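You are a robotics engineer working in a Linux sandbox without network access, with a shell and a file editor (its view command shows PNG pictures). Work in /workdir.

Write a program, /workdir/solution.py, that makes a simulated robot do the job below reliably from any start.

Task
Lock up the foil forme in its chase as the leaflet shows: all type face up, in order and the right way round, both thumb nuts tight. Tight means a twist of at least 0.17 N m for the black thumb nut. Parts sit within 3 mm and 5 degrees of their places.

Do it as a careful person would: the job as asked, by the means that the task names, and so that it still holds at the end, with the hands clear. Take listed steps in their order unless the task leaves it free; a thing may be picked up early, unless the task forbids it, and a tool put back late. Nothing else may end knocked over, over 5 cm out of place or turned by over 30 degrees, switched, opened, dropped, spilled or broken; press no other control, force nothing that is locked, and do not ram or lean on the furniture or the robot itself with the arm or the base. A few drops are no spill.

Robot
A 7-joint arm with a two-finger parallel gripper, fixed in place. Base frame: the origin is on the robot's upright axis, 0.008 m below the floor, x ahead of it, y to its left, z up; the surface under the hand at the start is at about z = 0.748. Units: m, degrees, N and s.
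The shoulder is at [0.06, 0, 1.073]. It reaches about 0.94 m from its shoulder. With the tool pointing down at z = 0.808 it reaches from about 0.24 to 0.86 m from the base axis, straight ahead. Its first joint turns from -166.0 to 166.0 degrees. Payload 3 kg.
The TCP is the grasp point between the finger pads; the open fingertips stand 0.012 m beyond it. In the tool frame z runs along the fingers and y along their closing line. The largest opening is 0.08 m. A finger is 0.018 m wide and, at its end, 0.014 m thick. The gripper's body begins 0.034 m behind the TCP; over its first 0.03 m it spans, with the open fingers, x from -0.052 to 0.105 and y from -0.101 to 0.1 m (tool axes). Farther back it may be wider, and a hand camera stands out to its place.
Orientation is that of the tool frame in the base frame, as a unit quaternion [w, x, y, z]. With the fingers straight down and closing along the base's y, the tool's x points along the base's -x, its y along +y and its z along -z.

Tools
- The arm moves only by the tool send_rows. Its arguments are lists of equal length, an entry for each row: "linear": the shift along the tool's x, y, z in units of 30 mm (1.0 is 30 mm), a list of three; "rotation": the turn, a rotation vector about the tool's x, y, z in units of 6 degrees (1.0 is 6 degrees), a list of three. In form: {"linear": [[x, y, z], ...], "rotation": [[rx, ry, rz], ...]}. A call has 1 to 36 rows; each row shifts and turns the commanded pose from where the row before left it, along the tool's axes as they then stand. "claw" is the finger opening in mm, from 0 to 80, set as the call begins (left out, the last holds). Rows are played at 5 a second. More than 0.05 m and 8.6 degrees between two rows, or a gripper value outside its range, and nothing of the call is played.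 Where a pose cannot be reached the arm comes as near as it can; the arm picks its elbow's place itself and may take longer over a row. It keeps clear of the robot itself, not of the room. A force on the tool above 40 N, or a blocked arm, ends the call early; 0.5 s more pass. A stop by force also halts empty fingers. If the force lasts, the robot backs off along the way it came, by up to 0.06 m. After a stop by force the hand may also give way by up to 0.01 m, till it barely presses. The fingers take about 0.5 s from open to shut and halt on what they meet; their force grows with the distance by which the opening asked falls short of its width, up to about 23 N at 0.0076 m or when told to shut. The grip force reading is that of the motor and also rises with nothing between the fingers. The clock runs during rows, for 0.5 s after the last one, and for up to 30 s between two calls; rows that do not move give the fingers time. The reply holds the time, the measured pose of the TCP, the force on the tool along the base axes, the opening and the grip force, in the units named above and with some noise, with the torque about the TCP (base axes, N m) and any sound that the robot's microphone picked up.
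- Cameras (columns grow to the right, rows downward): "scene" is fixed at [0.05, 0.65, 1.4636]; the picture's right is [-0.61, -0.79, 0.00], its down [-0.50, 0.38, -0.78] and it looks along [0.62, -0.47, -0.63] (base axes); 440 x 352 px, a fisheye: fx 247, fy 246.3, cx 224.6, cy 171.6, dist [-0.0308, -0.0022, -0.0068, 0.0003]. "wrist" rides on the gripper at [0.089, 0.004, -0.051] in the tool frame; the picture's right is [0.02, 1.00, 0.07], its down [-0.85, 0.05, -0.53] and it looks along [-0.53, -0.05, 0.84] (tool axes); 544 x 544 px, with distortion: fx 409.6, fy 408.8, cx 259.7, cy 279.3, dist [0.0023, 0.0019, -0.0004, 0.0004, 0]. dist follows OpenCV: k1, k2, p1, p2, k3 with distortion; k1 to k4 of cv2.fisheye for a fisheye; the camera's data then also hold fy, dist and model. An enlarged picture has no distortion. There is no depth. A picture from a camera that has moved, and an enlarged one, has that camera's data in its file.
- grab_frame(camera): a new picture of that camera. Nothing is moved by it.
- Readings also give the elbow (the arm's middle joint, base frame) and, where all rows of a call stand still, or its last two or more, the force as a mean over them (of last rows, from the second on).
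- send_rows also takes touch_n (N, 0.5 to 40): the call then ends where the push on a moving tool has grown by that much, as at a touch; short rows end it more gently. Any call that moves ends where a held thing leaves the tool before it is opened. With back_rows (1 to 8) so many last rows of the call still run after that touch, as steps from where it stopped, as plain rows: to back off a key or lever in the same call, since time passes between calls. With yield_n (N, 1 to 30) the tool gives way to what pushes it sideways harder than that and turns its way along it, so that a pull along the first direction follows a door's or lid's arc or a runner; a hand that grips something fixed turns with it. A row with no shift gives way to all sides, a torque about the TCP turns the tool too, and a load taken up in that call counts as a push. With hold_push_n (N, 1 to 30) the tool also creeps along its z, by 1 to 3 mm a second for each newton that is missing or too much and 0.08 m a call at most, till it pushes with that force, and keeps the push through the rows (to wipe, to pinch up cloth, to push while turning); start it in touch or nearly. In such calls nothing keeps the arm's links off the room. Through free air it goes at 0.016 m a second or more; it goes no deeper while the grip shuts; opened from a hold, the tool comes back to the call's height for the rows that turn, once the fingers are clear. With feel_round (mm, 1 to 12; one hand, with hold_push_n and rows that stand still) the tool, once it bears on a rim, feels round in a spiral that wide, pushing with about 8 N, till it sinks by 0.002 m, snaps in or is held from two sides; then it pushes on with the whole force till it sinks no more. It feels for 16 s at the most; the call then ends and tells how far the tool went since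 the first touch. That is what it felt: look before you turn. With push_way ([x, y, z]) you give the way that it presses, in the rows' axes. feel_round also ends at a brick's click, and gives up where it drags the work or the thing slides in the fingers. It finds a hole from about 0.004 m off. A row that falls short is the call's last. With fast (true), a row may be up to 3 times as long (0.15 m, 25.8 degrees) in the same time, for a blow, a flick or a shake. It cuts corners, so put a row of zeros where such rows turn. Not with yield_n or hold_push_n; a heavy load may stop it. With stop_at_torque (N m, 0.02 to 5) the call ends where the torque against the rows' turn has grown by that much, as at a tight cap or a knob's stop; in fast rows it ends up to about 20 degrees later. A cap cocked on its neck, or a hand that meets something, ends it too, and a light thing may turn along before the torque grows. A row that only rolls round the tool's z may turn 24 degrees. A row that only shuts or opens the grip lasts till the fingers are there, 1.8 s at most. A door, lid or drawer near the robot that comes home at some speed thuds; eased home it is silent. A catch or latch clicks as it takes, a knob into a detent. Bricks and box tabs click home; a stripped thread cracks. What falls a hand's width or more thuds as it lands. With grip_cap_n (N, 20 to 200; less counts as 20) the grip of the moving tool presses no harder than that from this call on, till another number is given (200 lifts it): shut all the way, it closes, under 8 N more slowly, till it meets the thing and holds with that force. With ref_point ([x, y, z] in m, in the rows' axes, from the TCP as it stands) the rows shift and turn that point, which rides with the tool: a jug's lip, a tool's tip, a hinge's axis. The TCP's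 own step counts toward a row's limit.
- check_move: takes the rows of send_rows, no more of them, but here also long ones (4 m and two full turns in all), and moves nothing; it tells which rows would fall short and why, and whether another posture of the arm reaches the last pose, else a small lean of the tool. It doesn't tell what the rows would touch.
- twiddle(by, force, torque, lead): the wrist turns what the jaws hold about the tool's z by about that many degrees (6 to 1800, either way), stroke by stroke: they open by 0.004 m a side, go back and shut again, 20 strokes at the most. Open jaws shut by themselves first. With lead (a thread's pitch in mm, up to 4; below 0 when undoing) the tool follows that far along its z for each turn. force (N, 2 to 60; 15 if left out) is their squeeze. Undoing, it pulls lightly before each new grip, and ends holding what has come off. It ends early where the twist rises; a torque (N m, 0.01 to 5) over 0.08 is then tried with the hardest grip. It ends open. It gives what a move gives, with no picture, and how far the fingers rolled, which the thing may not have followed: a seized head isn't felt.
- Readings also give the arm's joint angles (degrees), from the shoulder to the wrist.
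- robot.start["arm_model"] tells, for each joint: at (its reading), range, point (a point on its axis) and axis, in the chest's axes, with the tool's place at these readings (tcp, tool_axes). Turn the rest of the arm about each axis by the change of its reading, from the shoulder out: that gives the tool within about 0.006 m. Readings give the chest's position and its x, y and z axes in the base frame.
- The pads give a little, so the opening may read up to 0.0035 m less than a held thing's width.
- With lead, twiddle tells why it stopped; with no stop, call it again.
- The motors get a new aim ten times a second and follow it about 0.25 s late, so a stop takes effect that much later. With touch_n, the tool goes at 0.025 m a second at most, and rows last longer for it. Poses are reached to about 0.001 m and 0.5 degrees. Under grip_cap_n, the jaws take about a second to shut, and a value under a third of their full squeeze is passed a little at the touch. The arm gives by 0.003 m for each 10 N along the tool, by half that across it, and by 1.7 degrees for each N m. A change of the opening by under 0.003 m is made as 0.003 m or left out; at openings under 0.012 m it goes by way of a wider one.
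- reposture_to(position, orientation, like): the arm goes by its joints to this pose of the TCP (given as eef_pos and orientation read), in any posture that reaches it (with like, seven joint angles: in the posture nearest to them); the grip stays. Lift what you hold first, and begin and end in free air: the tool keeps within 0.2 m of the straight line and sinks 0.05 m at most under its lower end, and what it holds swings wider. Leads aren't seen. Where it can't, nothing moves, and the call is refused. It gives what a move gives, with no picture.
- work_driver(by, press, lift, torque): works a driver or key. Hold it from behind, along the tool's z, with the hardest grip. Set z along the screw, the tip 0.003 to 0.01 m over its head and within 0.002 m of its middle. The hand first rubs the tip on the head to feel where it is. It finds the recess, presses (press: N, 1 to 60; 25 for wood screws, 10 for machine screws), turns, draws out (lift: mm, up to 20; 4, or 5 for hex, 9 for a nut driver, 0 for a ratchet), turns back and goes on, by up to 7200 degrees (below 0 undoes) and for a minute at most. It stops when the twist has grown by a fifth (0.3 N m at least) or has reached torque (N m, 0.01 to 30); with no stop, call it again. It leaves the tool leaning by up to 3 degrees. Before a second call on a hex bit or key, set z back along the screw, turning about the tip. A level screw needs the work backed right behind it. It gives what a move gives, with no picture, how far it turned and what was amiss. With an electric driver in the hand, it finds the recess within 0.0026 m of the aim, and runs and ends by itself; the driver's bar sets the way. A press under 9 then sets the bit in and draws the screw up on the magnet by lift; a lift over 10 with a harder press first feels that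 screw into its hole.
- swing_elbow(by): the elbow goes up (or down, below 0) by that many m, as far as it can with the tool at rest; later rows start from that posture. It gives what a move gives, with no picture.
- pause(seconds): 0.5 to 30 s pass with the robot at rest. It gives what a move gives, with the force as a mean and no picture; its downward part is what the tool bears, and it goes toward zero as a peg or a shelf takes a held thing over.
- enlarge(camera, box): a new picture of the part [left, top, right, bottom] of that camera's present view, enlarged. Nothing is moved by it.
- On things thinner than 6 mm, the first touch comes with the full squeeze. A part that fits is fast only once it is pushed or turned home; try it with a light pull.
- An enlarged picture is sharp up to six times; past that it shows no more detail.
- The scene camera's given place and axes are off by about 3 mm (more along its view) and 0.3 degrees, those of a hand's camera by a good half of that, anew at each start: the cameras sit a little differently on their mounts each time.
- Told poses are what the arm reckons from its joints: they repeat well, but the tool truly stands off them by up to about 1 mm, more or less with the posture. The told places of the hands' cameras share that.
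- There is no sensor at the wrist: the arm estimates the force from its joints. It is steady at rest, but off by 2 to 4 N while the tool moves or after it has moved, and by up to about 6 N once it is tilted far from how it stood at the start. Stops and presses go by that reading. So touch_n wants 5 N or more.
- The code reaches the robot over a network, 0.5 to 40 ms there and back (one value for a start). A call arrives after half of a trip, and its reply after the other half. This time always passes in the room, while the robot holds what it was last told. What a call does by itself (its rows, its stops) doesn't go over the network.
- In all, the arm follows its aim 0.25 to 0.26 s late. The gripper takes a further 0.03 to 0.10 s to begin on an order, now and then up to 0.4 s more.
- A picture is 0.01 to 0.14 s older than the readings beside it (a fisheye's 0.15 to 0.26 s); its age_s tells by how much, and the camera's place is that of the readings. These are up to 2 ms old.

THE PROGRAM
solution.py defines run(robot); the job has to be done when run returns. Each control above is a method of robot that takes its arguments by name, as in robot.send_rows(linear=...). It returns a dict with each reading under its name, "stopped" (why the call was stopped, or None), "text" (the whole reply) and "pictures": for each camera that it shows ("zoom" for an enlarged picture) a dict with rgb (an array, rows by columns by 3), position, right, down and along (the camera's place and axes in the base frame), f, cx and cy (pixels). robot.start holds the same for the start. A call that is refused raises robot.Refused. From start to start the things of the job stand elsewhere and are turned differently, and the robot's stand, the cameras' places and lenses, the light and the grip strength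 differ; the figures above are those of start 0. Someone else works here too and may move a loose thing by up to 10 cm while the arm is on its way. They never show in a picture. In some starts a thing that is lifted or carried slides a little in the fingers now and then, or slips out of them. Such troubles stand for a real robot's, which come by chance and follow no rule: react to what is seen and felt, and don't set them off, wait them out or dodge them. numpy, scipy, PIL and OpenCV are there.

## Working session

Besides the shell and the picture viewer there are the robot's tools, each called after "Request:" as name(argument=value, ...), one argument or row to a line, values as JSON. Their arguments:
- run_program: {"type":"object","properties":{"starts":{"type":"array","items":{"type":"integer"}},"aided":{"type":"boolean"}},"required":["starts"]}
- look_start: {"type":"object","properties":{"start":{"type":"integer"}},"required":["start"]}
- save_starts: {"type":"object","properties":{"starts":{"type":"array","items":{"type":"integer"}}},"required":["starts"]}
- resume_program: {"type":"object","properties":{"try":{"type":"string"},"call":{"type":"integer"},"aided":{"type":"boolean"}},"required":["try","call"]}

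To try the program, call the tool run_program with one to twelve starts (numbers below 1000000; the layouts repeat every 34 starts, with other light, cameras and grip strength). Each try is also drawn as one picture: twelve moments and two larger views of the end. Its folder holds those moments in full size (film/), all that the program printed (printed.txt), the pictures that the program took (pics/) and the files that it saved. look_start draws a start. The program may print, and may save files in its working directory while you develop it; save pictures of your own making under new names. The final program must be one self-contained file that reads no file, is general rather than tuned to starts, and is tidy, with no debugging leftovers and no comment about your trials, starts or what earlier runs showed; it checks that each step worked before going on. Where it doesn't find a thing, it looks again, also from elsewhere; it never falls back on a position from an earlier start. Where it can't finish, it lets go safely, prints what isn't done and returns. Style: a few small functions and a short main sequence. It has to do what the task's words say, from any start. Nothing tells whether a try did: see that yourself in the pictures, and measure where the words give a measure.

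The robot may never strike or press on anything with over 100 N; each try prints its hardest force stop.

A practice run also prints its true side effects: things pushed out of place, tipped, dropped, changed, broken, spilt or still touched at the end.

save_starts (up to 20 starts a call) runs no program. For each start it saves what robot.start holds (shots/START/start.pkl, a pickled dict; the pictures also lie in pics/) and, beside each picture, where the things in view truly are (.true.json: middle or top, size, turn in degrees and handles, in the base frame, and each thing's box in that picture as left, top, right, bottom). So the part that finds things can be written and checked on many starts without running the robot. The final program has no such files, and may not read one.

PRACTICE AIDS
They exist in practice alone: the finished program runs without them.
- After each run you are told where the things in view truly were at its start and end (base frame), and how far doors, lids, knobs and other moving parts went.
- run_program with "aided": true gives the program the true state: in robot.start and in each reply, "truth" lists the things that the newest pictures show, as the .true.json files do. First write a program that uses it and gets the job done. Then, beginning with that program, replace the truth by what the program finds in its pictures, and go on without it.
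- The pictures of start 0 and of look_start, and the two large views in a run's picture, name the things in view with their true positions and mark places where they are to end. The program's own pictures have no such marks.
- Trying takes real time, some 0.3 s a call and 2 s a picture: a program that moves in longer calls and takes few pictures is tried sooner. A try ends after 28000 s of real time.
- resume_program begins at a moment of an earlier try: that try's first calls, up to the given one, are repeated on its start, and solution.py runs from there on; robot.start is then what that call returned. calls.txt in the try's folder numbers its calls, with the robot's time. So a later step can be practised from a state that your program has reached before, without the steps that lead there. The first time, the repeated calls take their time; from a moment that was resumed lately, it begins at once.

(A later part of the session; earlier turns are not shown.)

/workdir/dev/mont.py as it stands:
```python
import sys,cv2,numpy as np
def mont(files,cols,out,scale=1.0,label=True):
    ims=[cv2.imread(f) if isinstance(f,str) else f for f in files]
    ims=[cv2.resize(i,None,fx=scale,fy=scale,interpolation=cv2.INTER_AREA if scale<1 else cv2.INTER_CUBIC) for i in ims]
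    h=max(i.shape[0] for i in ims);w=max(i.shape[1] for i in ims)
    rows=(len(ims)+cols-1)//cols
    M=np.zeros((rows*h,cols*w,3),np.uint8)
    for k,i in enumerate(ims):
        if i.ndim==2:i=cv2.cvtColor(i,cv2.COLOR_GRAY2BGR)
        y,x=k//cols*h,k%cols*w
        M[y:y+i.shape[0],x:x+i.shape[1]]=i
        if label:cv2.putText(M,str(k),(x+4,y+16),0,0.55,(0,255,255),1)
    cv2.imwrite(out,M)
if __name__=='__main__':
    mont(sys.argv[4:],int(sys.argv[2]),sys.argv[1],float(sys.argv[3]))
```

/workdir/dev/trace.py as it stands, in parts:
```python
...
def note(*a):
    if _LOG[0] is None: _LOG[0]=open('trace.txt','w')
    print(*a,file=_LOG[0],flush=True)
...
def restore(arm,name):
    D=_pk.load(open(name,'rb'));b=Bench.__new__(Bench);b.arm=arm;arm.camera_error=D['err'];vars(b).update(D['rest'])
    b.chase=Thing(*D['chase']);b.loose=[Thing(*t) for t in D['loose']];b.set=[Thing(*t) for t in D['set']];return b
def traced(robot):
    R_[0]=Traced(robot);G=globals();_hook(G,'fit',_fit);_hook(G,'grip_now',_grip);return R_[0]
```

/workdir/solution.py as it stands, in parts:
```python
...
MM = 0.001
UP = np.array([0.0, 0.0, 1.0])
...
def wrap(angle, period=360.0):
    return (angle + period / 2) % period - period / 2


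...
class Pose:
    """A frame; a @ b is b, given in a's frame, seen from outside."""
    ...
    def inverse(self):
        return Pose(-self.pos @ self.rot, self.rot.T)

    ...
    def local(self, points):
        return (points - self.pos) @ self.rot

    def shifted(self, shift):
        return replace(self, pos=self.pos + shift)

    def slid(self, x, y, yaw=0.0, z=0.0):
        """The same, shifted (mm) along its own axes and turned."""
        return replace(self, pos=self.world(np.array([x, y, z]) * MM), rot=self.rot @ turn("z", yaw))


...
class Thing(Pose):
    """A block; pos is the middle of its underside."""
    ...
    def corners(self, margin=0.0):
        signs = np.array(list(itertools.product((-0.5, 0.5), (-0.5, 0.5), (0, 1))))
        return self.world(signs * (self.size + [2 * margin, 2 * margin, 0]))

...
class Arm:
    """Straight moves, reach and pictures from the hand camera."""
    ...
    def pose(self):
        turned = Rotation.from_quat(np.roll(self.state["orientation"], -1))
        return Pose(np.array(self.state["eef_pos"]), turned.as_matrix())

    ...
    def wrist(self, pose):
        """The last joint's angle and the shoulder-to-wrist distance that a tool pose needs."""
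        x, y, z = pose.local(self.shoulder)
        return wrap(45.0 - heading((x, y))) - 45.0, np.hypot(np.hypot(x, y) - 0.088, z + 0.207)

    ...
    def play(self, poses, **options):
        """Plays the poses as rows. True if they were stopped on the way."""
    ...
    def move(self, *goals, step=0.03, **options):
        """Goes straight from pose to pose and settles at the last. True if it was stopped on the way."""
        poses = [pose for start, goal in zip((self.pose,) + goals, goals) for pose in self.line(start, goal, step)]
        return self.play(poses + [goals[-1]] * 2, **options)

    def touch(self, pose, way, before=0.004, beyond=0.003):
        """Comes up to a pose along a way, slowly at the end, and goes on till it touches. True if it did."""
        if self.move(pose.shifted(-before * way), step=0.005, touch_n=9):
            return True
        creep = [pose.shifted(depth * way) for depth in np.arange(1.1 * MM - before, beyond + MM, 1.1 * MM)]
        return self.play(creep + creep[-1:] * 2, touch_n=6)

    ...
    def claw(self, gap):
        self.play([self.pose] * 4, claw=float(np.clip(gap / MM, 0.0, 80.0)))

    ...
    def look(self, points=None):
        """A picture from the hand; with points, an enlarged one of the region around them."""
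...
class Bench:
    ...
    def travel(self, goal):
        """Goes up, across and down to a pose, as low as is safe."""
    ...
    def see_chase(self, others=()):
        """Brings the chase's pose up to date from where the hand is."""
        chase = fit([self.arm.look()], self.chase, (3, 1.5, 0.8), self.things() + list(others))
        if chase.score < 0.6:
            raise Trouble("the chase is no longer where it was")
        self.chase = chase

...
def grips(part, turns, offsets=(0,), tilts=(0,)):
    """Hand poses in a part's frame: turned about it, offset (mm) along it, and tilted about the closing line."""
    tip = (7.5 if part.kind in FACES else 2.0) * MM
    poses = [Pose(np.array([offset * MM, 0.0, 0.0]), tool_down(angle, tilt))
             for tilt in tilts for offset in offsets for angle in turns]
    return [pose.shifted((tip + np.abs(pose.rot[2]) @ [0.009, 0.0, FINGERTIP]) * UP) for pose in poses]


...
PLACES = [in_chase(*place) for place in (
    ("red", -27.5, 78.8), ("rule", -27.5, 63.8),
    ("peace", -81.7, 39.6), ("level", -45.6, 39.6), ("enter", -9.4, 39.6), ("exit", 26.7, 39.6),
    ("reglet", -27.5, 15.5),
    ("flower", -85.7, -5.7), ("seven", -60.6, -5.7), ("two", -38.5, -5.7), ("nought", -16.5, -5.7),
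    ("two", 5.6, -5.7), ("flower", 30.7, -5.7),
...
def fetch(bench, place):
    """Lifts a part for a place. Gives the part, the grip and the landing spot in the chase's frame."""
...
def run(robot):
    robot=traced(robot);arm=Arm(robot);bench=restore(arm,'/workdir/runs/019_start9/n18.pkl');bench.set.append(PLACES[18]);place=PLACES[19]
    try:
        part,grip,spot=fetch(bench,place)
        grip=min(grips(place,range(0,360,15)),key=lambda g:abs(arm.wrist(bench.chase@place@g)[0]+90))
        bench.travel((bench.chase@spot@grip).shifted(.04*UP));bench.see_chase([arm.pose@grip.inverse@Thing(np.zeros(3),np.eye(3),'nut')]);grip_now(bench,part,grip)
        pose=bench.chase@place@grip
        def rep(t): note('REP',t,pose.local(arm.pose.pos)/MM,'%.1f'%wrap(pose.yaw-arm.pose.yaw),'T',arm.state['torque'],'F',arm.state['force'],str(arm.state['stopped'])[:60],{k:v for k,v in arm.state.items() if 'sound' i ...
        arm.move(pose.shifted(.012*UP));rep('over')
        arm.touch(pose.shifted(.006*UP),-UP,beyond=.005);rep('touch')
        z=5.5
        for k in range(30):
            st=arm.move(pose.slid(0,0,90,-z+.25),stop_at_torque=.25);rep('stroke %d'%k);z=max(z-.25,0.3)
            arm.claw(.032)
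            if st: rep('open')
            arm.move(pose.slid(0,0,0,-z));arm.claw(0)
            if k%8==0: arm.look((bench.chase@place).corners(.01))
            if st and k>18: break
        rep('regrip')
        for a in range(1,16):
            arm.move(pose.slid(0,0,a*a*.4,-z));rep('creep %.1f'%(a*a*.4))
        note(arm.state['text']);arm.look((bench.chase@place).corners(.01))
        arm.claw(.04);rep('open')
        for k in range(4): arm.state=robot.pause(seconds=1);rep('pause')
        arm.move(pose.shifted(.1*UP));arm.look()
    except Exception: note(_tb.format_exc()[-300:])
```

Request:
resume_program(
  try="019_start9",
  call=584,
)

```text
start 9: the program ran to its end; ended at 1467 s after 124 calls; force stops 0; side effects: none; picture: runs/021_start9/film.png
truly, at the start (base frame, m): steel chase middle [0.402, 0.408, 0.762], turned 166.0 degrees; red head furniture middle [0.714, 0.254, 0.755], turned 15.0 degrees; beech reglet middle [0.28, 0.637, 0.755], turned -115.0 degrees; green furniture middle [-0.024, 0.595, 0.755], turned -124.0 degrees; green furniture middle [0.621, 0.084, 0.755], turned -77.0 degrees; brass rule middle [0.133, 0.728, 0.76], turned -23.0 degrees; brass rule middle [0.713, 0.374, 0.76], turned -54.0 degrees; peace character type middle [0.584, 0.209, 0.76], turned -20.0 degrees; level character type middle [0.196, 0.451, 0.76], turned 119.0 degrees; enter character type middle [0.752, 0.17, 0.76], turned -25.0 degrees; exit character type middle [0.07, 0.586, 0.76], turned 78.0 degrees; flower ornament middle [0.228, 0.527, 0.76], turned -28.0 degrees; figure seven type middle [0.529, 0.269, 0.76], turned -149.0 degrees; figure two type middle [0.136, 0.411, 0.76], turned 33.0 degrees; figure nought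 type middle [0.639, 0.303, 0.76], turned 44.0 degrees; figure two type middle [0.13, 0.541, 0.76], turned 11.0 degrees
truly, at the end (base frame, m): steel chase middle [0.402, 0.408, 0.762], turned 166.0 degrees; red head furniture middle [0.41, 0.325, 0.763], turned 166.0 degrees; beech reglet middle [0.425, 0.386, 0.763], turned -14.0 degrees; green furniture middle [0.344, 0.408, 0.763], turned 76.0 degrees; green furniture middle [0.44, 0.445, 0.763], turned -15.0 degrees; brass rule middle [0.436, 0.427, 0.768], turned -15.0 degrees; brass rule middle [0.414, 0.34, 0.768], turned 166.0 degrees; enter character type middle [0.402, 0.368, 0.768], turned 166.0 degrees; exit character type middle [0.367, 0.377, 0.768], turned 166.0 degrees; figure two type middle [0.399, 0.415, 0.768], turned 166.0 degrees; figure nought type middle [0.42, 0.41, 0.768], turned 166.0 degrees; flower ornament middle [0.374, 0.421, 0.768], turned 166.0 degrees; wedge quoin middle [0.317, 0.415, 0.763], turned 75.0 degrees; wedge quoin middle [0.447, 0.472, 0.763], turned 166.0 degrees; black thumb nut middle [0.316, 0.414, 0.774], turned -24.0 degrees; leaflet middle [0.509, 0.775, 0.881], turned -39.0 degrees
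```

```bash
cd /workdir; grep -E "REP|held|Error|Trouble|^fit|ound" runs/021_start9/trace.txt | cut -c5-150 | sed 's/None {}//'
```

```text
nut 0.89 moved [-0.22 -0.25  0.  ] -0.0 vs true None
chase 1.00 moved [-0.3  -0.01  0.  ] -0.0 vs true None
 nut [-0.28  0.    0.85] [ 0.   -0.09 -0.  ] true None
over [ -0.03   0.29 -12.44] 0.0 T [0.02, 0.32, 0.1] F [0.7, -0.1, -0.1] 
touch [ 0.14  0.19 -5.44] 0.0 T [-0.08, 0.34, 0.08] F [1.3, -1.8, 0.5] stopped in row 5: the force on the tool changed by as much a {}
stroke 0 [-0.31  1.01 -5.14] 90.1 T [-0.16, 0.26, -0.07] F [-2.3, -3.2, 0.9] 
stroke 1 [-0.71  1.12 -5.04] 89.8 T [-0.3, 0.33, 0.03] F [-1.7, -4.0, -1.2] 
stroke 2 [-0.47 -0.5  -4.74] 89.7 T [0.0, 0.3, 0.03] F [-2.2, 0.8, -2.4] 
stroke 3 [-0.68 -0.27 -4.14] 90.2 T [-0.02, 0.24, -0.09] F [1.1, 4.5, -0.7] 
stroke 4 [-0.66  2.02 -4.24] 89.9 T [-0.05, 0.31, -0.03] F [-2.0, -0.5, -0.7] 
stroke 5 [-0.12  0.33 -4.34] 19.0 T [-0.32, 0.47, -0.04] F [1.0, 1.1, -0.1] stopped in row 4: the torque grew by the amount asked; the c {}
open [-0.12  0.33 -4.34] 19.0 T [-0.34, 0.43, -0.05] F [1.1, 1.4, -0.1] 
stroke 6 [-0.6   0.49 -3.84] 89.8 T [-0.21, 0.34, -0.07] F [-2.4, 1.2, 0.6] 
stroke 7 [-0.67  0.99 -3.54] 89.8 T [-0.22, 0.17, -0.07] F [-3.4, 0.4, -0.8] 
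stroke 8 [-0.53  1.03 -3.74] 90.1 T [-0.14, 0.45, -0.06] F [-1.7, 0.4, 2.3] 
stroke 9 [-0.73  0.68 -2.14] 89.8 T [-0.29, 0.15, 0.12] F [-4.7, -1.4, -0.1] 
stroke 10 [-0.72  0.9  -4.64] 89.6 T [-0.1, 0.36, 0.05] F [-3.1, -4.1, 3.1] 
stroke 11 [ 0.6  -0.64 -1.74] 18.0 T [0.03, 0.4, 0.09] F [0.7, 0.3, -0.8] stopped in row 3: the torque grew by the amount asked; the c {}
open [ 0.6  -0.64 -1.74] 18.0 T [0.04, 0.4, 0.08] F [1.5, 1.1, -0.9] 
stroke 12 [-0.85  0.06 -2.04] 90.2 T [-0.18, 0.46, -0.02] F [0.4, 5.8, -0.9] 
stroke 13 [-0.46 -0.28 -2.24] 90.1 T [0.01, 0.29, 0.02] F [-0.4, 3.2, -0.9] 
stroke 14 [-0.79  0.37 -2.34] 89.9 T [0.17, 0.39, 0.08] F [1.4, 0.6, 2.2] 
stroke 15 [-0.5   0.67 -2.04] 90.1 T [-0.21, 0.32, -0.13] F [-0.1, 2.3, 2.1] 
stroke 16 [-0.37  1.51 -1.04] 90.1 T [-0.09, 0.38, -0.03] F [-3.3, -1.7, -1.5] 
stroke 17 [-0.73  0.68 -0.14] 89.6 T [-0.1, 0.3, 0.01] F [-3.5, -2.4, 0.0] 
stroke 18 [-0.65  1.43 -1.24] 89.8 T [-0.11, 0.56, 0.08] F [-5.5, -5.5, 1.5] 
stroke 19 [-0.77 -0.22 -0.34] 89.8 T [0.09, 0.54, 0.03] F [-0.9, -0.1, -0.8] 
stroke 20 [-0.39 -0.77 -1.04] 13.3 T [-0.02, 0.31, 0.04] F [0.0, 1.3, -1.6] stopped in row 4: the torque grew by the amount asked; the c {}
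open [-0.34 -0.68 -0.94] 13.6 T [-0.1, 0.3, 0.04] F [-0.6, 1.4, -1.7] 
regrip [ 0.09 -0.12 -0.74] 0.2 T [-0.08, 0.15, -0.08] F [0.5, 3.4, -2.1] 
creep 0.4 [ 0.09 -0.12 -0.74] 0.0 T [-0.04, 0.17, -0.08] F [-0.8, 1.4, 1.0] 
creep 1.6 [-0.1  -0.25 -1.04] 1.9 T [-0.17, 0.35, -0.19] F [2.1, 2.1, 0.3] 
creep 3.6 [ 0.04 -0.21 -1.04] 3.4 T [-0.17, 0.32, -0.12] F [1.7, 1.7, 2.4] 
creep 6.4 [-0.05 -0.16 -1.04] 6.4 T [-0.05, 0.38, -0.05] F [1.2, -0.9, 6.7] 
creep 10.0 [-0.   -0.07 -1.04] 10.0 T [-0.04, 0.26, 0.04] F [0.8, -0.7, 6.7] 
creep 14.4 [-0.05 -0.16 -0.94] 14.4 T [-0.09, 0.42, -0.09] F [-0.1, 2.1, 9.1] 
creep 19.6 [-0.   -0.07 -0.84] 19.8 T [-0.09, 0.44, 0.0] F [-0.7, 1.9, 11.1] 
creep 25.6 [-0.04  0.06 -0.74] 25.9 T [-0.09, 0.44, -0.11] F [-1.4, 2.6, 10.9] 
creep 32.4 [-0.13  0.11 -0.64] 32.2 T [-0.03, 0.26, -0.17] F [-2.1, 1.8, 11.6] 
creep 40.0 [-0.13  0.11 -0.54] 39.7 T [-0.09, 0.4, -0.06] F [-1.4, -0.3, 15.3] 
creep 48.4 [-0.13  0.11 -0.34] 48.4 T [-0.04, 0.4, -0.13] F [-2.7, -1.8, 14.6] 
creep 57.6 [-0.21  0.16 -0.04] 58.0 T [-0.16, 0.45, 0.0] F [-2.2, -0.7, 14.4] 
creep 67.6 [-0.25  0.3   0.06] 67.4 T [-0.24, 0.24, -0.1] F [-2.2, 1.3, 11.2] 
creep 78.4 [-0.39  0.26  0.46] 78.7 T [-0.23, 0.63, 0.04] F [-1.4, 0.7, 11.5] 
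creep 90.0 [-0.48  0.31  0.56] 90.0 T [-0.01, 0.4, -0.02] F [-3.3, -0.1, 9.5] 
open [-0.48  0.31  0.56] 90.1 T [-0.03, 0.31, -0.01] F [1.2, 0.6, -1.1] 
pause [-0.48  0.31  0.56] 90.1 T [-0.03, 0.31, 0.0] F [1.2, 0.6, -1.1] 
pause [-0.48  0.31  0.56] 90.1 T [-0.02, 0.31, 0.0] F [1.2, 0.5, -1.2] 
pause [-0.48  0.31  0.56] 90.1 T [-0.02, 0.3, -0.01] F [1.2, 0.6, -1.1] 
pause [-0.48  0.31  0.56] 90.1 T [-0.02, 0.3, -0.01] F [1.2, 0.6, -1.2] 
```

```bash
cd /workdir && cat > dev/x1.py <<'E'
def run(robot):
    robot=traced(robot);arm=Arm(robot);bench=restore(arm,'/workdir/runs/019_start9/n18.pkl');place=PLACES[18]
    try:
        grip=min(grips(place,range(0,360,15)),key=lambda g:abs(arm.wrist(bench.chase@place@g)[0]+120))
        bench.see_chase();pose=bench.chase@place@grip.shifted(.001*UP)
        def rep(t): note('REP',t,pose.local(arm.pose.pos)/MM,'%.1f'%wrap(pose.yaw-arm.pose.yaw),'T',arm.state['torque'][2],'F',arm.state['force'],str(arm.state['stopped'] or '')[:60],{k:v for k,v in arm.state.items() if 'sound' in k or 'heard' in k or 'roll' in k or 'strokes' in k} or '')
        arm.move(pose.shifted(.03*UP),pose);rep('open');arm.claw(0);rep('shut')
        for a in (2,4,6,8,10,13,16,20,25,30,40,50,60,75,90,110,130):
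            arm.move(Pose(arm.pose.pos,pose.slid(0,0,a).rot));rep('creep %.1f'%a);arm.look((bench.chase@place).corners(.004))
        arm.claw(.034);rep('open');arm.move(pose)
        for t in(.3,.5,1.0):
            arm.state=robot.twiddle(by=60,lead=1.0,force=15,torque=t);rep('tw %.1f'%t);arm.move(pose)
        arm.move(pose.shifted(.1*UP));arm.look()
    except Exception: note(_tb.format_exc()[-300:])
E
cat src/*.py dev/trace.py dev/x1.py > solution.py
```

```text
(no output)
```

Request:
resume_program(
  try="019_start9",
  call=584,
)

```text
start 9: the program ran to its end; ended at 1264 s after 49 calls; force stops 0; side effects: none; picture: runs/022_start9/film.png
truly, at the start (base frame, m): steel chase middle [0.402, 0.408, 0.762], turned 166.0 degrees; red head furniture middle [0.714, 0.254, 0.755], turned 15.0 degrees; beech reglet middle [0.28, 0.637, 0.755], turned -115.0 degrees; green furniture middle [-0.024, 0.595, 0.755], turned -124.0 degrees; green furniture middle [0.621, 0.084, 0.755], turned -77.0 degrees; brass rule middle [0.133, 0.728, 0.76], turned -23.0 degrees; brass rule middle [0.713, 0.374, 0.76], turned -54.0 degrees; peace character type middle [0.584, 0.209, 0.76], turned -20.0 degrees; level character type middle [0.196, 0.451, 0.76], turned 119.0 degrees; enter character type middle [0.752, 0.17, 0.76], turned -25.0 degrees; exit character type middle [0.07, 0.586, 0.76], turned 78.0 degrees; flower ornament middle [0.228, 0.527, 0.76], turned -28.0 degrees; figure seven type middle [0.529, 0.269, 0.76], turned -149.0 degrees; figure two type middle [0.136, 0.411, 0.76], turned 33.0 degrees; figure nought type middle [0.639, 0.303, 0.76], turned 44.0 degrees; figure two type middle [0.13, 0.541, 0.76], turned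 11.0 degrees
truly, at the end (base frame, m): steel chase middle [0.402, 0.408, 0.762], turned 166.0 degrees; red head furniture middle [0.41, 0.325, 0.763], turned 166.0 degrees; beech reglet middle [0.425, 0.386, 0.763], turned -14.0 degrees; green furniture middle [0.344, 0.407, 0.763], turned 76.0 degrees; green furniture middle [0.44, 0.444, 0.763], turned -14.0 degrees; brass rule middle [0.436, 0.427, 0.768], turned -14.0 degrees; brass rule middle [0.413, 0.339, 0.768], turned 166.0 degrees; peace character type middle [0.472, 0.349, 0.768], turned 166.0 degrees; level character type middle [0.437, 0.358, 0.768], turned 166.0 degrees; enter character type middle [0.402, 0.367, 0.768], turned 166.0 degrees; exit character type middle [0.367, 0.376, 0.768], turned 166.0 degrees; flower ornament middle [0.487, 0.392, 0.768], turned -14.0 degrees; figure seven type middle [0.462, 0.398, 0.768], turned 166.0 degrees; figure two type middle [0.398, 0.414, 0.768], turned 166.0 degrees; figure nought type middle [0.42, 0.409, 0.768], turned 166.0 degrees; figure two type middle [0.441, 0.403, 0.768], turned 166.0 degrees
```

```bash
cd /workdir; grep -E "REP|held|Error|Trouble|ound" runs/022_start9/trace.txt | cut -c5-190; python dev/mont.py v/m.png 6 0.42 $(ls runs/022_start9/pics/*zoom.png | tail -17)
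```

```text
open [-0.59 -0.46 -0.14] -0.3 T -0.09 F [0.9, 1.8, -0.6]  
shut [-0.35  0.1  -0.24] -0.1 T -0.07 F [0.5, 1.0, -0.4]  
creep 2.0 [-0.44  0.13 -0.14] 1.7 T 0.1 F [0.9, 3.0, -0.9]  
creep 4.0 [-0.56  0.05 -0.14] 3.8 T 0.24 F [0.7, 0.3, -0.3]  
creep 6.0 [-0.47  0.03 -0.14] 5.9 T 0.33 F [0.8, 0.3, 0.0]  
creep 8.0 [-0.56  0.05 -0.14] 8.0 T 0.22 F [1.6, 2.2, -1.1]  
creep 10.0 [-0.56  0.05 -0.14] 10.2 T 0.29 F [1.8, 0.9, -1.2]  
creep 13.0 [-0.78  0.01 -0.14] 12.9 T 0.3 F [1.0, -0.5, -0.3]  
creep 16.0 [-0.81 -0.09 -0.14] 16.1 T 0.22 F [0.5, 0.9, -1.6]  
creep 20.0 [-0.83 -0.19 -0.04] 20.3 T 0.19 F [0.5, 1.5, -1.3]  
creep 25.0 [-0.81 -0.09 -0.04] 25.1 T 0.11 F [0.3, 0.8, 0.0]  
creep 30.0 [-0.35  0.1  -0.04] 30.0 T 0.05 F [0.6, 2.4, -1.4]  
creep 40.0 [-0.74 -0.21 -0.04] 39.8 T 0.37 F [0.4, 1.0, -1.0]  
creep 50.0 [-0.37  0.   -0.24] 50.0 T 0.21 F [-0.3, 0.5, -1.5]  
creep 60.0 [-0.37  0.   -0.74] 60.2 T -0.03 F [-0.5, 0.6, -1.6]  
creep 75.0 [-0.44 -0.29 -1.04] 74.8 T 0.15 F [2.9, 2.3, -1.8]  
creep 90.0 [-0.42  0.64 -0.94] 90.4 T -0.13 F [-0.3, 0.6, -1.3]  
creep 110.0 [-0.25 -0.34 -1.24] 109.7 T -0.02 F [0.7, 0.8, -1.3]  
creep 130.0 [-0.81  0.32 -0.94] 130.0 T 0.21 F [0.0, 1.0, -1.4]  
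open [-0.81  0.32 -0.94] 130.0 T 0.0 F [-0.1, 1.3, -1.6]  
tw 0.3 [-0.39  0.32  1.26] 60.2 T 0.02 F [0.3, 0.5, -1.3]  {'fingers rolled': 60.0, 'strokes': 1}
tw 0.5 [ 0.14  1.22 -0.94] 59.9 T -0.08 F [1.7, 0.2, -0.8]  {'fingers rolled': 60.0, 'strokes': 1}
tw 1.0 [-0.27 -0.02 -0.14] 60.1 T 0.02 F [1.6, 1.9, -0.5]  {'fingers rolled': 60.0, 'strokes': 1}
```

View /workdir/v/m.png

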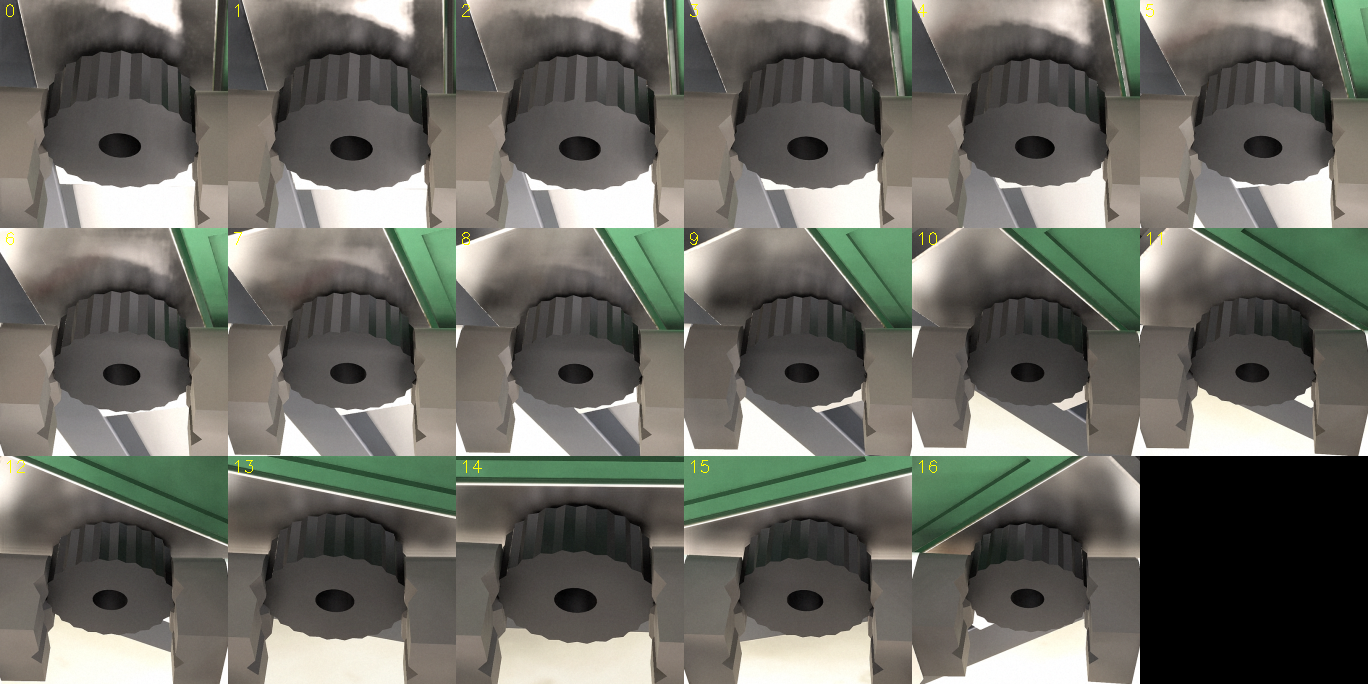

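```bash
cd /workdir && ls runs/022_start9; grep -E "send|twid" runs/022_start9/trace.txt | cut -c1-140 | sed -n '2,30p'; grep -ril "crack" runs/022_start9 | head; tail -5 runs/022_start9/calls.txt
```

```text
calls.txt
film
film.png
fits.pkl
pics
printed.txt
solution.py
trace.txt
  5 send claw 4 {'claw': 0.0} [446.4 472.  784.3] F [ 0.5  1.  -0.4] w 23.8 g 38 q [ 20  42  31 111 -36  37 -92] 
  6 send move 4  [446.3 472.  784.2] F [ 0.9  3.  -0.9] w 23.4 g 38 q [ 20  42  31 111 -35  36 -91] 
  8 send move 4  [446.2 472.1 784.2] F [ 0.7  0.3 -0.3] w 23.4 g 38 q [ 20  42  30 111 -35  37 -89] 
  10 send move 4  [446.3 472.1 784.2] F [0.8 0.3 0. ] w 23.4 g 38 q [ 21  42  30 111 -34  36 -87] 
  12 send move 4  [446.2 472.1 784.2] F [ 1.6  2.2 -1.1] w 23.8 g 38 q [ 21  42  30 111 -34  36 -85] 
  14 send move 4  [446.2 472.1 784.2] F [ 1.8  0.9 -1.2] w 23.8 g 38 q [ 21  42  29 111 -33  36 -83] 
  16 send move 4  [446.  472.2 784.2] F [ 1.  -0.5 -0.3] w 23.8 g 38 q [ 22  42  29 111 -33  36 -81] 
  18 send move 4  [446.  472.3 784.2] F [ 0.5  0.9 -1.6] w 23.8 g 38 q [ 23  41  28 111 -33  35 -78] 
  20 send move 4  [446.  472.4 784.1] F [ 0.5  1.5 -1.3] w 24.1 g 39 q [ 23  41  27 111 -32  35 -74] 
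  22 send move 4  [446.  472.3 784.1] F [0.3 0.8 0. ] w 24.1 g 38 q [ 24  41  27 111 -30  35 -70] 
  24 send move 4  [446.4 472.  784.1] F [ 0.6  2.4 -1.4] w 23.8 g 38 q [ 25  40  26 111 -29  35 -66] 
  26 send move 5  [446.1 472.4 784.1] F [ 0.4  1.  -1. ] w 23.4 g 38 q [ 27  40  24 111 -28  35 -57] 
  28 send move 5  [446.4 472.1 784.3] F [-0.3  0.5 -1.5] w 24.1 g 38 q [ 28  39  22 112 -26  34 -48] 
  30 send move 5  [446.4 472.1 784.8] F [-0.5  0.6 -1.6] w 23.4 g 38 q [ 30  39  20 112 -23  33 -40] 
  32 send move 5  [446.4 472.4 785.1] F [ 2.9  2.3 -1.8] w 23.4 g 38 q [ 33  38  18 112 -20  33 -27] 
  34 send move 5  [446.2 471.5 785. ] F [-0.3  0.6 -1.3] w 23.4 g 38 q [ 36  38  15 112 -17  32 -13] 
  36 send move 6  [446.6 472.4 785.3] F [ 0.7  0.8 -1.3] w 23.8 g 38 q [ 39  37  11 112 -13  32   3] 
  38 send move 6  [445.9 471.9 785. ] F [ 0.   1.  -1.4] w 23.4 g 38 q [ 43  37   7 113  -9  31  21] 
  40 send claw 4 {'claw': 34.0} [445.9 471.9 785. ] F [-0.1  1.3 -1.6] w 34.3 g 0 q [ 43  37   7 113  -9  31  21] 
  41 send move 20  [446.2 472.  783.1] F [ 0.4  1.2 -1.6] w 34.3 g 0 q [ 19  43  32 111 -36  37 -92] 
  42 twid  0 {'by': 60, 'lead': 1.0, 'force': 15, 'torque': 0.3} [446.3 471.8 782.8] F [ 0.3  0.5 -1.3] w 38.0 g 0 q [ 30  39  21 112 -24  3
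  43 send move 11  [447.4 472.1 784.6] F [ 0.4  0.4 -2.2] w 38.0 g 0 q [ 19  43  32 110 -36  37 -92] 
  44 twid  0 {'by': 60, 'lead': 1.0, 'force': 15, 'torque': 0.5} [446.6 470.8 785. ] F [ 1.7  0.2 -0.8] w 38.0 g 0 q [ 29  39  22 112 -24  3
  45 send move 11  [447.1 471.5 784.4] F [ 1.1  0.5 -0.7] w 38.0 g 0 q [ 19  43  32 111 -36  37 -92] 
  46 twid  0 {'by': 60, 'lead': 1.0, 'force': 15, 'torque': 1.0} [446.5 472.1 784.2] F [ 1.6  1.9 -0.5] w 38.3 g 0 q [ 29  39  21 112 -24  3
  47 send move 11  [446.8 472.6 784.5] F [ 0.4  1.2 -0.9] w 38.3 g 0 q [ 19  43  32 111 -37  37 -91] 
  48 send move 7  [447.5 471.5 883.4] F [ 0.2  1.1 -1.6] w 38.3 g 0 q [ 13  32  40 113 -28  45 -97] 
629 1252.9 s send_rows
630 1259.2 s twiddle
631 1262.0 s send_rows
632 1263.9 s send_rows
633 1264.0 s grab_frame
```

```bash
cd /workdir
cat > dev/x1.py <<'E'
def run(robot):
    robot=traced(robot);arm=Arm(robot);bench=restore(arm,'/workdir/runs/019_start9/n18.pkl');bench.set.append(PLACES[18]);place=PLACES[19]
    try:
        part,grip,spot=fetch(bench,place)
        grip=min(grips(place,range(0,360,15)),key=lambda g:abs(arm.wrist(bench.chase@place@g)[0]+90))
        bench.travel((bench.chase@spot@grip).shifted(.04*UP));bench.see_chase([arm.pose@grip.inverse@Thing(np.zeros(3),np.eye(3),'nut')])
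        pose0=bench.chase@place@grip
        def rep(t): note('REP',t,pose0.local(arm.pose.pos)/MM,'%.1f'%wrap(pose0.yaw-arm.pose.yaw),'T',arm.state['torque'][2],'F',arm.state['force'],str(arm.state['stopped'] or '')[:150],{k:v for k,v in arm.state.items() if 'sound' in k or 'heard' in k} or '')
        for off in (2.6,1.9,1.3,.7,0):
            pose=pose0.slid(0,off)
            arm.move(pose.shifted(.012*UP))
            arm.touch(pose.shifted(.006*UP),-UP,beyond=.005);rep('touch %.1f'%off);p=arm.pose.shifted(-.0015*UP)
            arm.play([p.slid(0,0,a) for a in list(range(3,91,3))+[90,90]]);rep('stroke');p=arm.pose
            arm.move(p.shifted(.0025*UP));rep('up 2.5')
            arm.look((bench.chase@place).corners(.01))
            if arm.state['force'][2]<-5: break
            arm.move(p.shifted(.005*UP),touch_n=6);rep('up 5')
            if arm.state['force'][2]<-5 or arm.state['stopped']: break
        arm.claw(.034);rep('open')
        arm.move(pose.shifted(.1*UP));arm.look()
    except Exception: note(_tb.format_exc()[-300:])
E
cat src/*.py dev/trace.py dev/x1.py > solution.py
```

```text
(no output)
```

Request:
resume_program(
  try="019_start9",
  call=584,
)

```text
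start 9: the program ran to its end; ended at 1236 s after 20 calls; force stops 0; side effects: none; picture: runs/023_start9/film.png
truly, at the start (base frame, m): steel chase middle [0.402, 0.408, 0.762], turned 166.0 degrees; red head furniture middle [0.714, 0.254, 0.755], turned 15.0 degrees; beech reglet middle [0.28, 0.637, 0.755], turned -115.0 degrees; green furniture middle [-0.024, 0.595, 0.755], turned -124.0 degrees; green furniture middle [0.621, 0.084, 0.755], turned -77.0 degrees; brass rule middle [0.133, 0.728, 0.76], turned -23.0 degrees; brass rule middle [0.713, 0.374, 0.76], turned -54.0 degrees; peace character type middle [0.584, 0.209, 0.76], turned -20.0 degrees; level character type middle [0.196, 0.451, 0.76], turned 119.0 degrees; enter character type middle [0.752, 0.17, 0.76], turned -25.0 degrees; exit character type middle [0.07, 0.586, 0.76], turned 78.0 degrees; flower ornament middle [0.228, 0.527, 0.76], turned -28.0 degrees; figure seven type middle [0.529, 0.269, 0.76], turned -149.0 degrees; figure two type middle [0.136, 0.411, 0.76], turned 33.0 degrees; figure nought type middle [0.639, 0.303, 0.76], turned 44.0 degrees; figure two type middle [0.13, 0.541, 0.76], turned 11.0 degrees
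truly, at the end (base frame, m): steel chase middle [0.402, 0.407, 0.762], turned 166.0 degrees; red head furniture middle [0.41, 0.324, 0.763], turned 166.0 degrees; beech reglet middle [0.425, 0.385, 0.763], turned -14.0 degrees; green furniture middle [0.344, 0.407, 0.763], turned 76.0 degrees; green furniture middle [0.439, 0.444, 0.763], turned -14.0 degrees; brass rule middle [0.435, 0.426, 0.768], turned -14.0 degrees; brass rule middle [0.413, 0.339, 0.768], turned 166.0 degrees; exit character type middle [0.367, 0.375, 0.768], turned 166.0 degrees; figure two type middle [0.398, 0.414, 0.768], turned 166.0 degrees; flower ornament middle [0.374, 0.42, 0.768], turned 166.0 degrees; wedge quoin middle [0.316, 0.413, 0.763], turned 76.0 degrees; wedge quoin middle [0.446, 0.471, 0.763], turned 166.0 degrees; black thumb nut middle [0.316, 0.413, 0.779], turned -166.0 degrees; leaflet middle [0.509, 0.775, 0.881], turned -39.0 degrees
```

```bash
cd /workdir; grep -E "REP|held|Error|Trouble|ound" runs/023_start9/trace.txt | cut -c5-250
```

```text
touch 2.6 [-0.69  1.61 -6.24] -0.2 T 0.07 F [1.5, 2.7, -1.1] stopped in row 8: the force on the tool changed by as much as was asked; the commanded pose now lies on the row's line, as far along as the tool got 
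stroke [-0.43  1.46 -5.84] 89.7 T 0.11 F [1.2, 4.5, 1.0]  
up 2.5 [-0.43  1.46 -5.84] 89.7 T 0.1 F [2.2, 6.1, -4.1]  
up 5 [-0.34  1.42 -5.94] 89.8 T 0.07 F [-0.2, 2.0, -0.8] stopped in row 2: the force on the tool changed by as much as was asked; the commanded pose now lies on the row's line, as far along as the tool got 
open [-0.36  2.8  -5.64] 89.8 T 0.14 F [0.0, 1.2, -0.7]  
```

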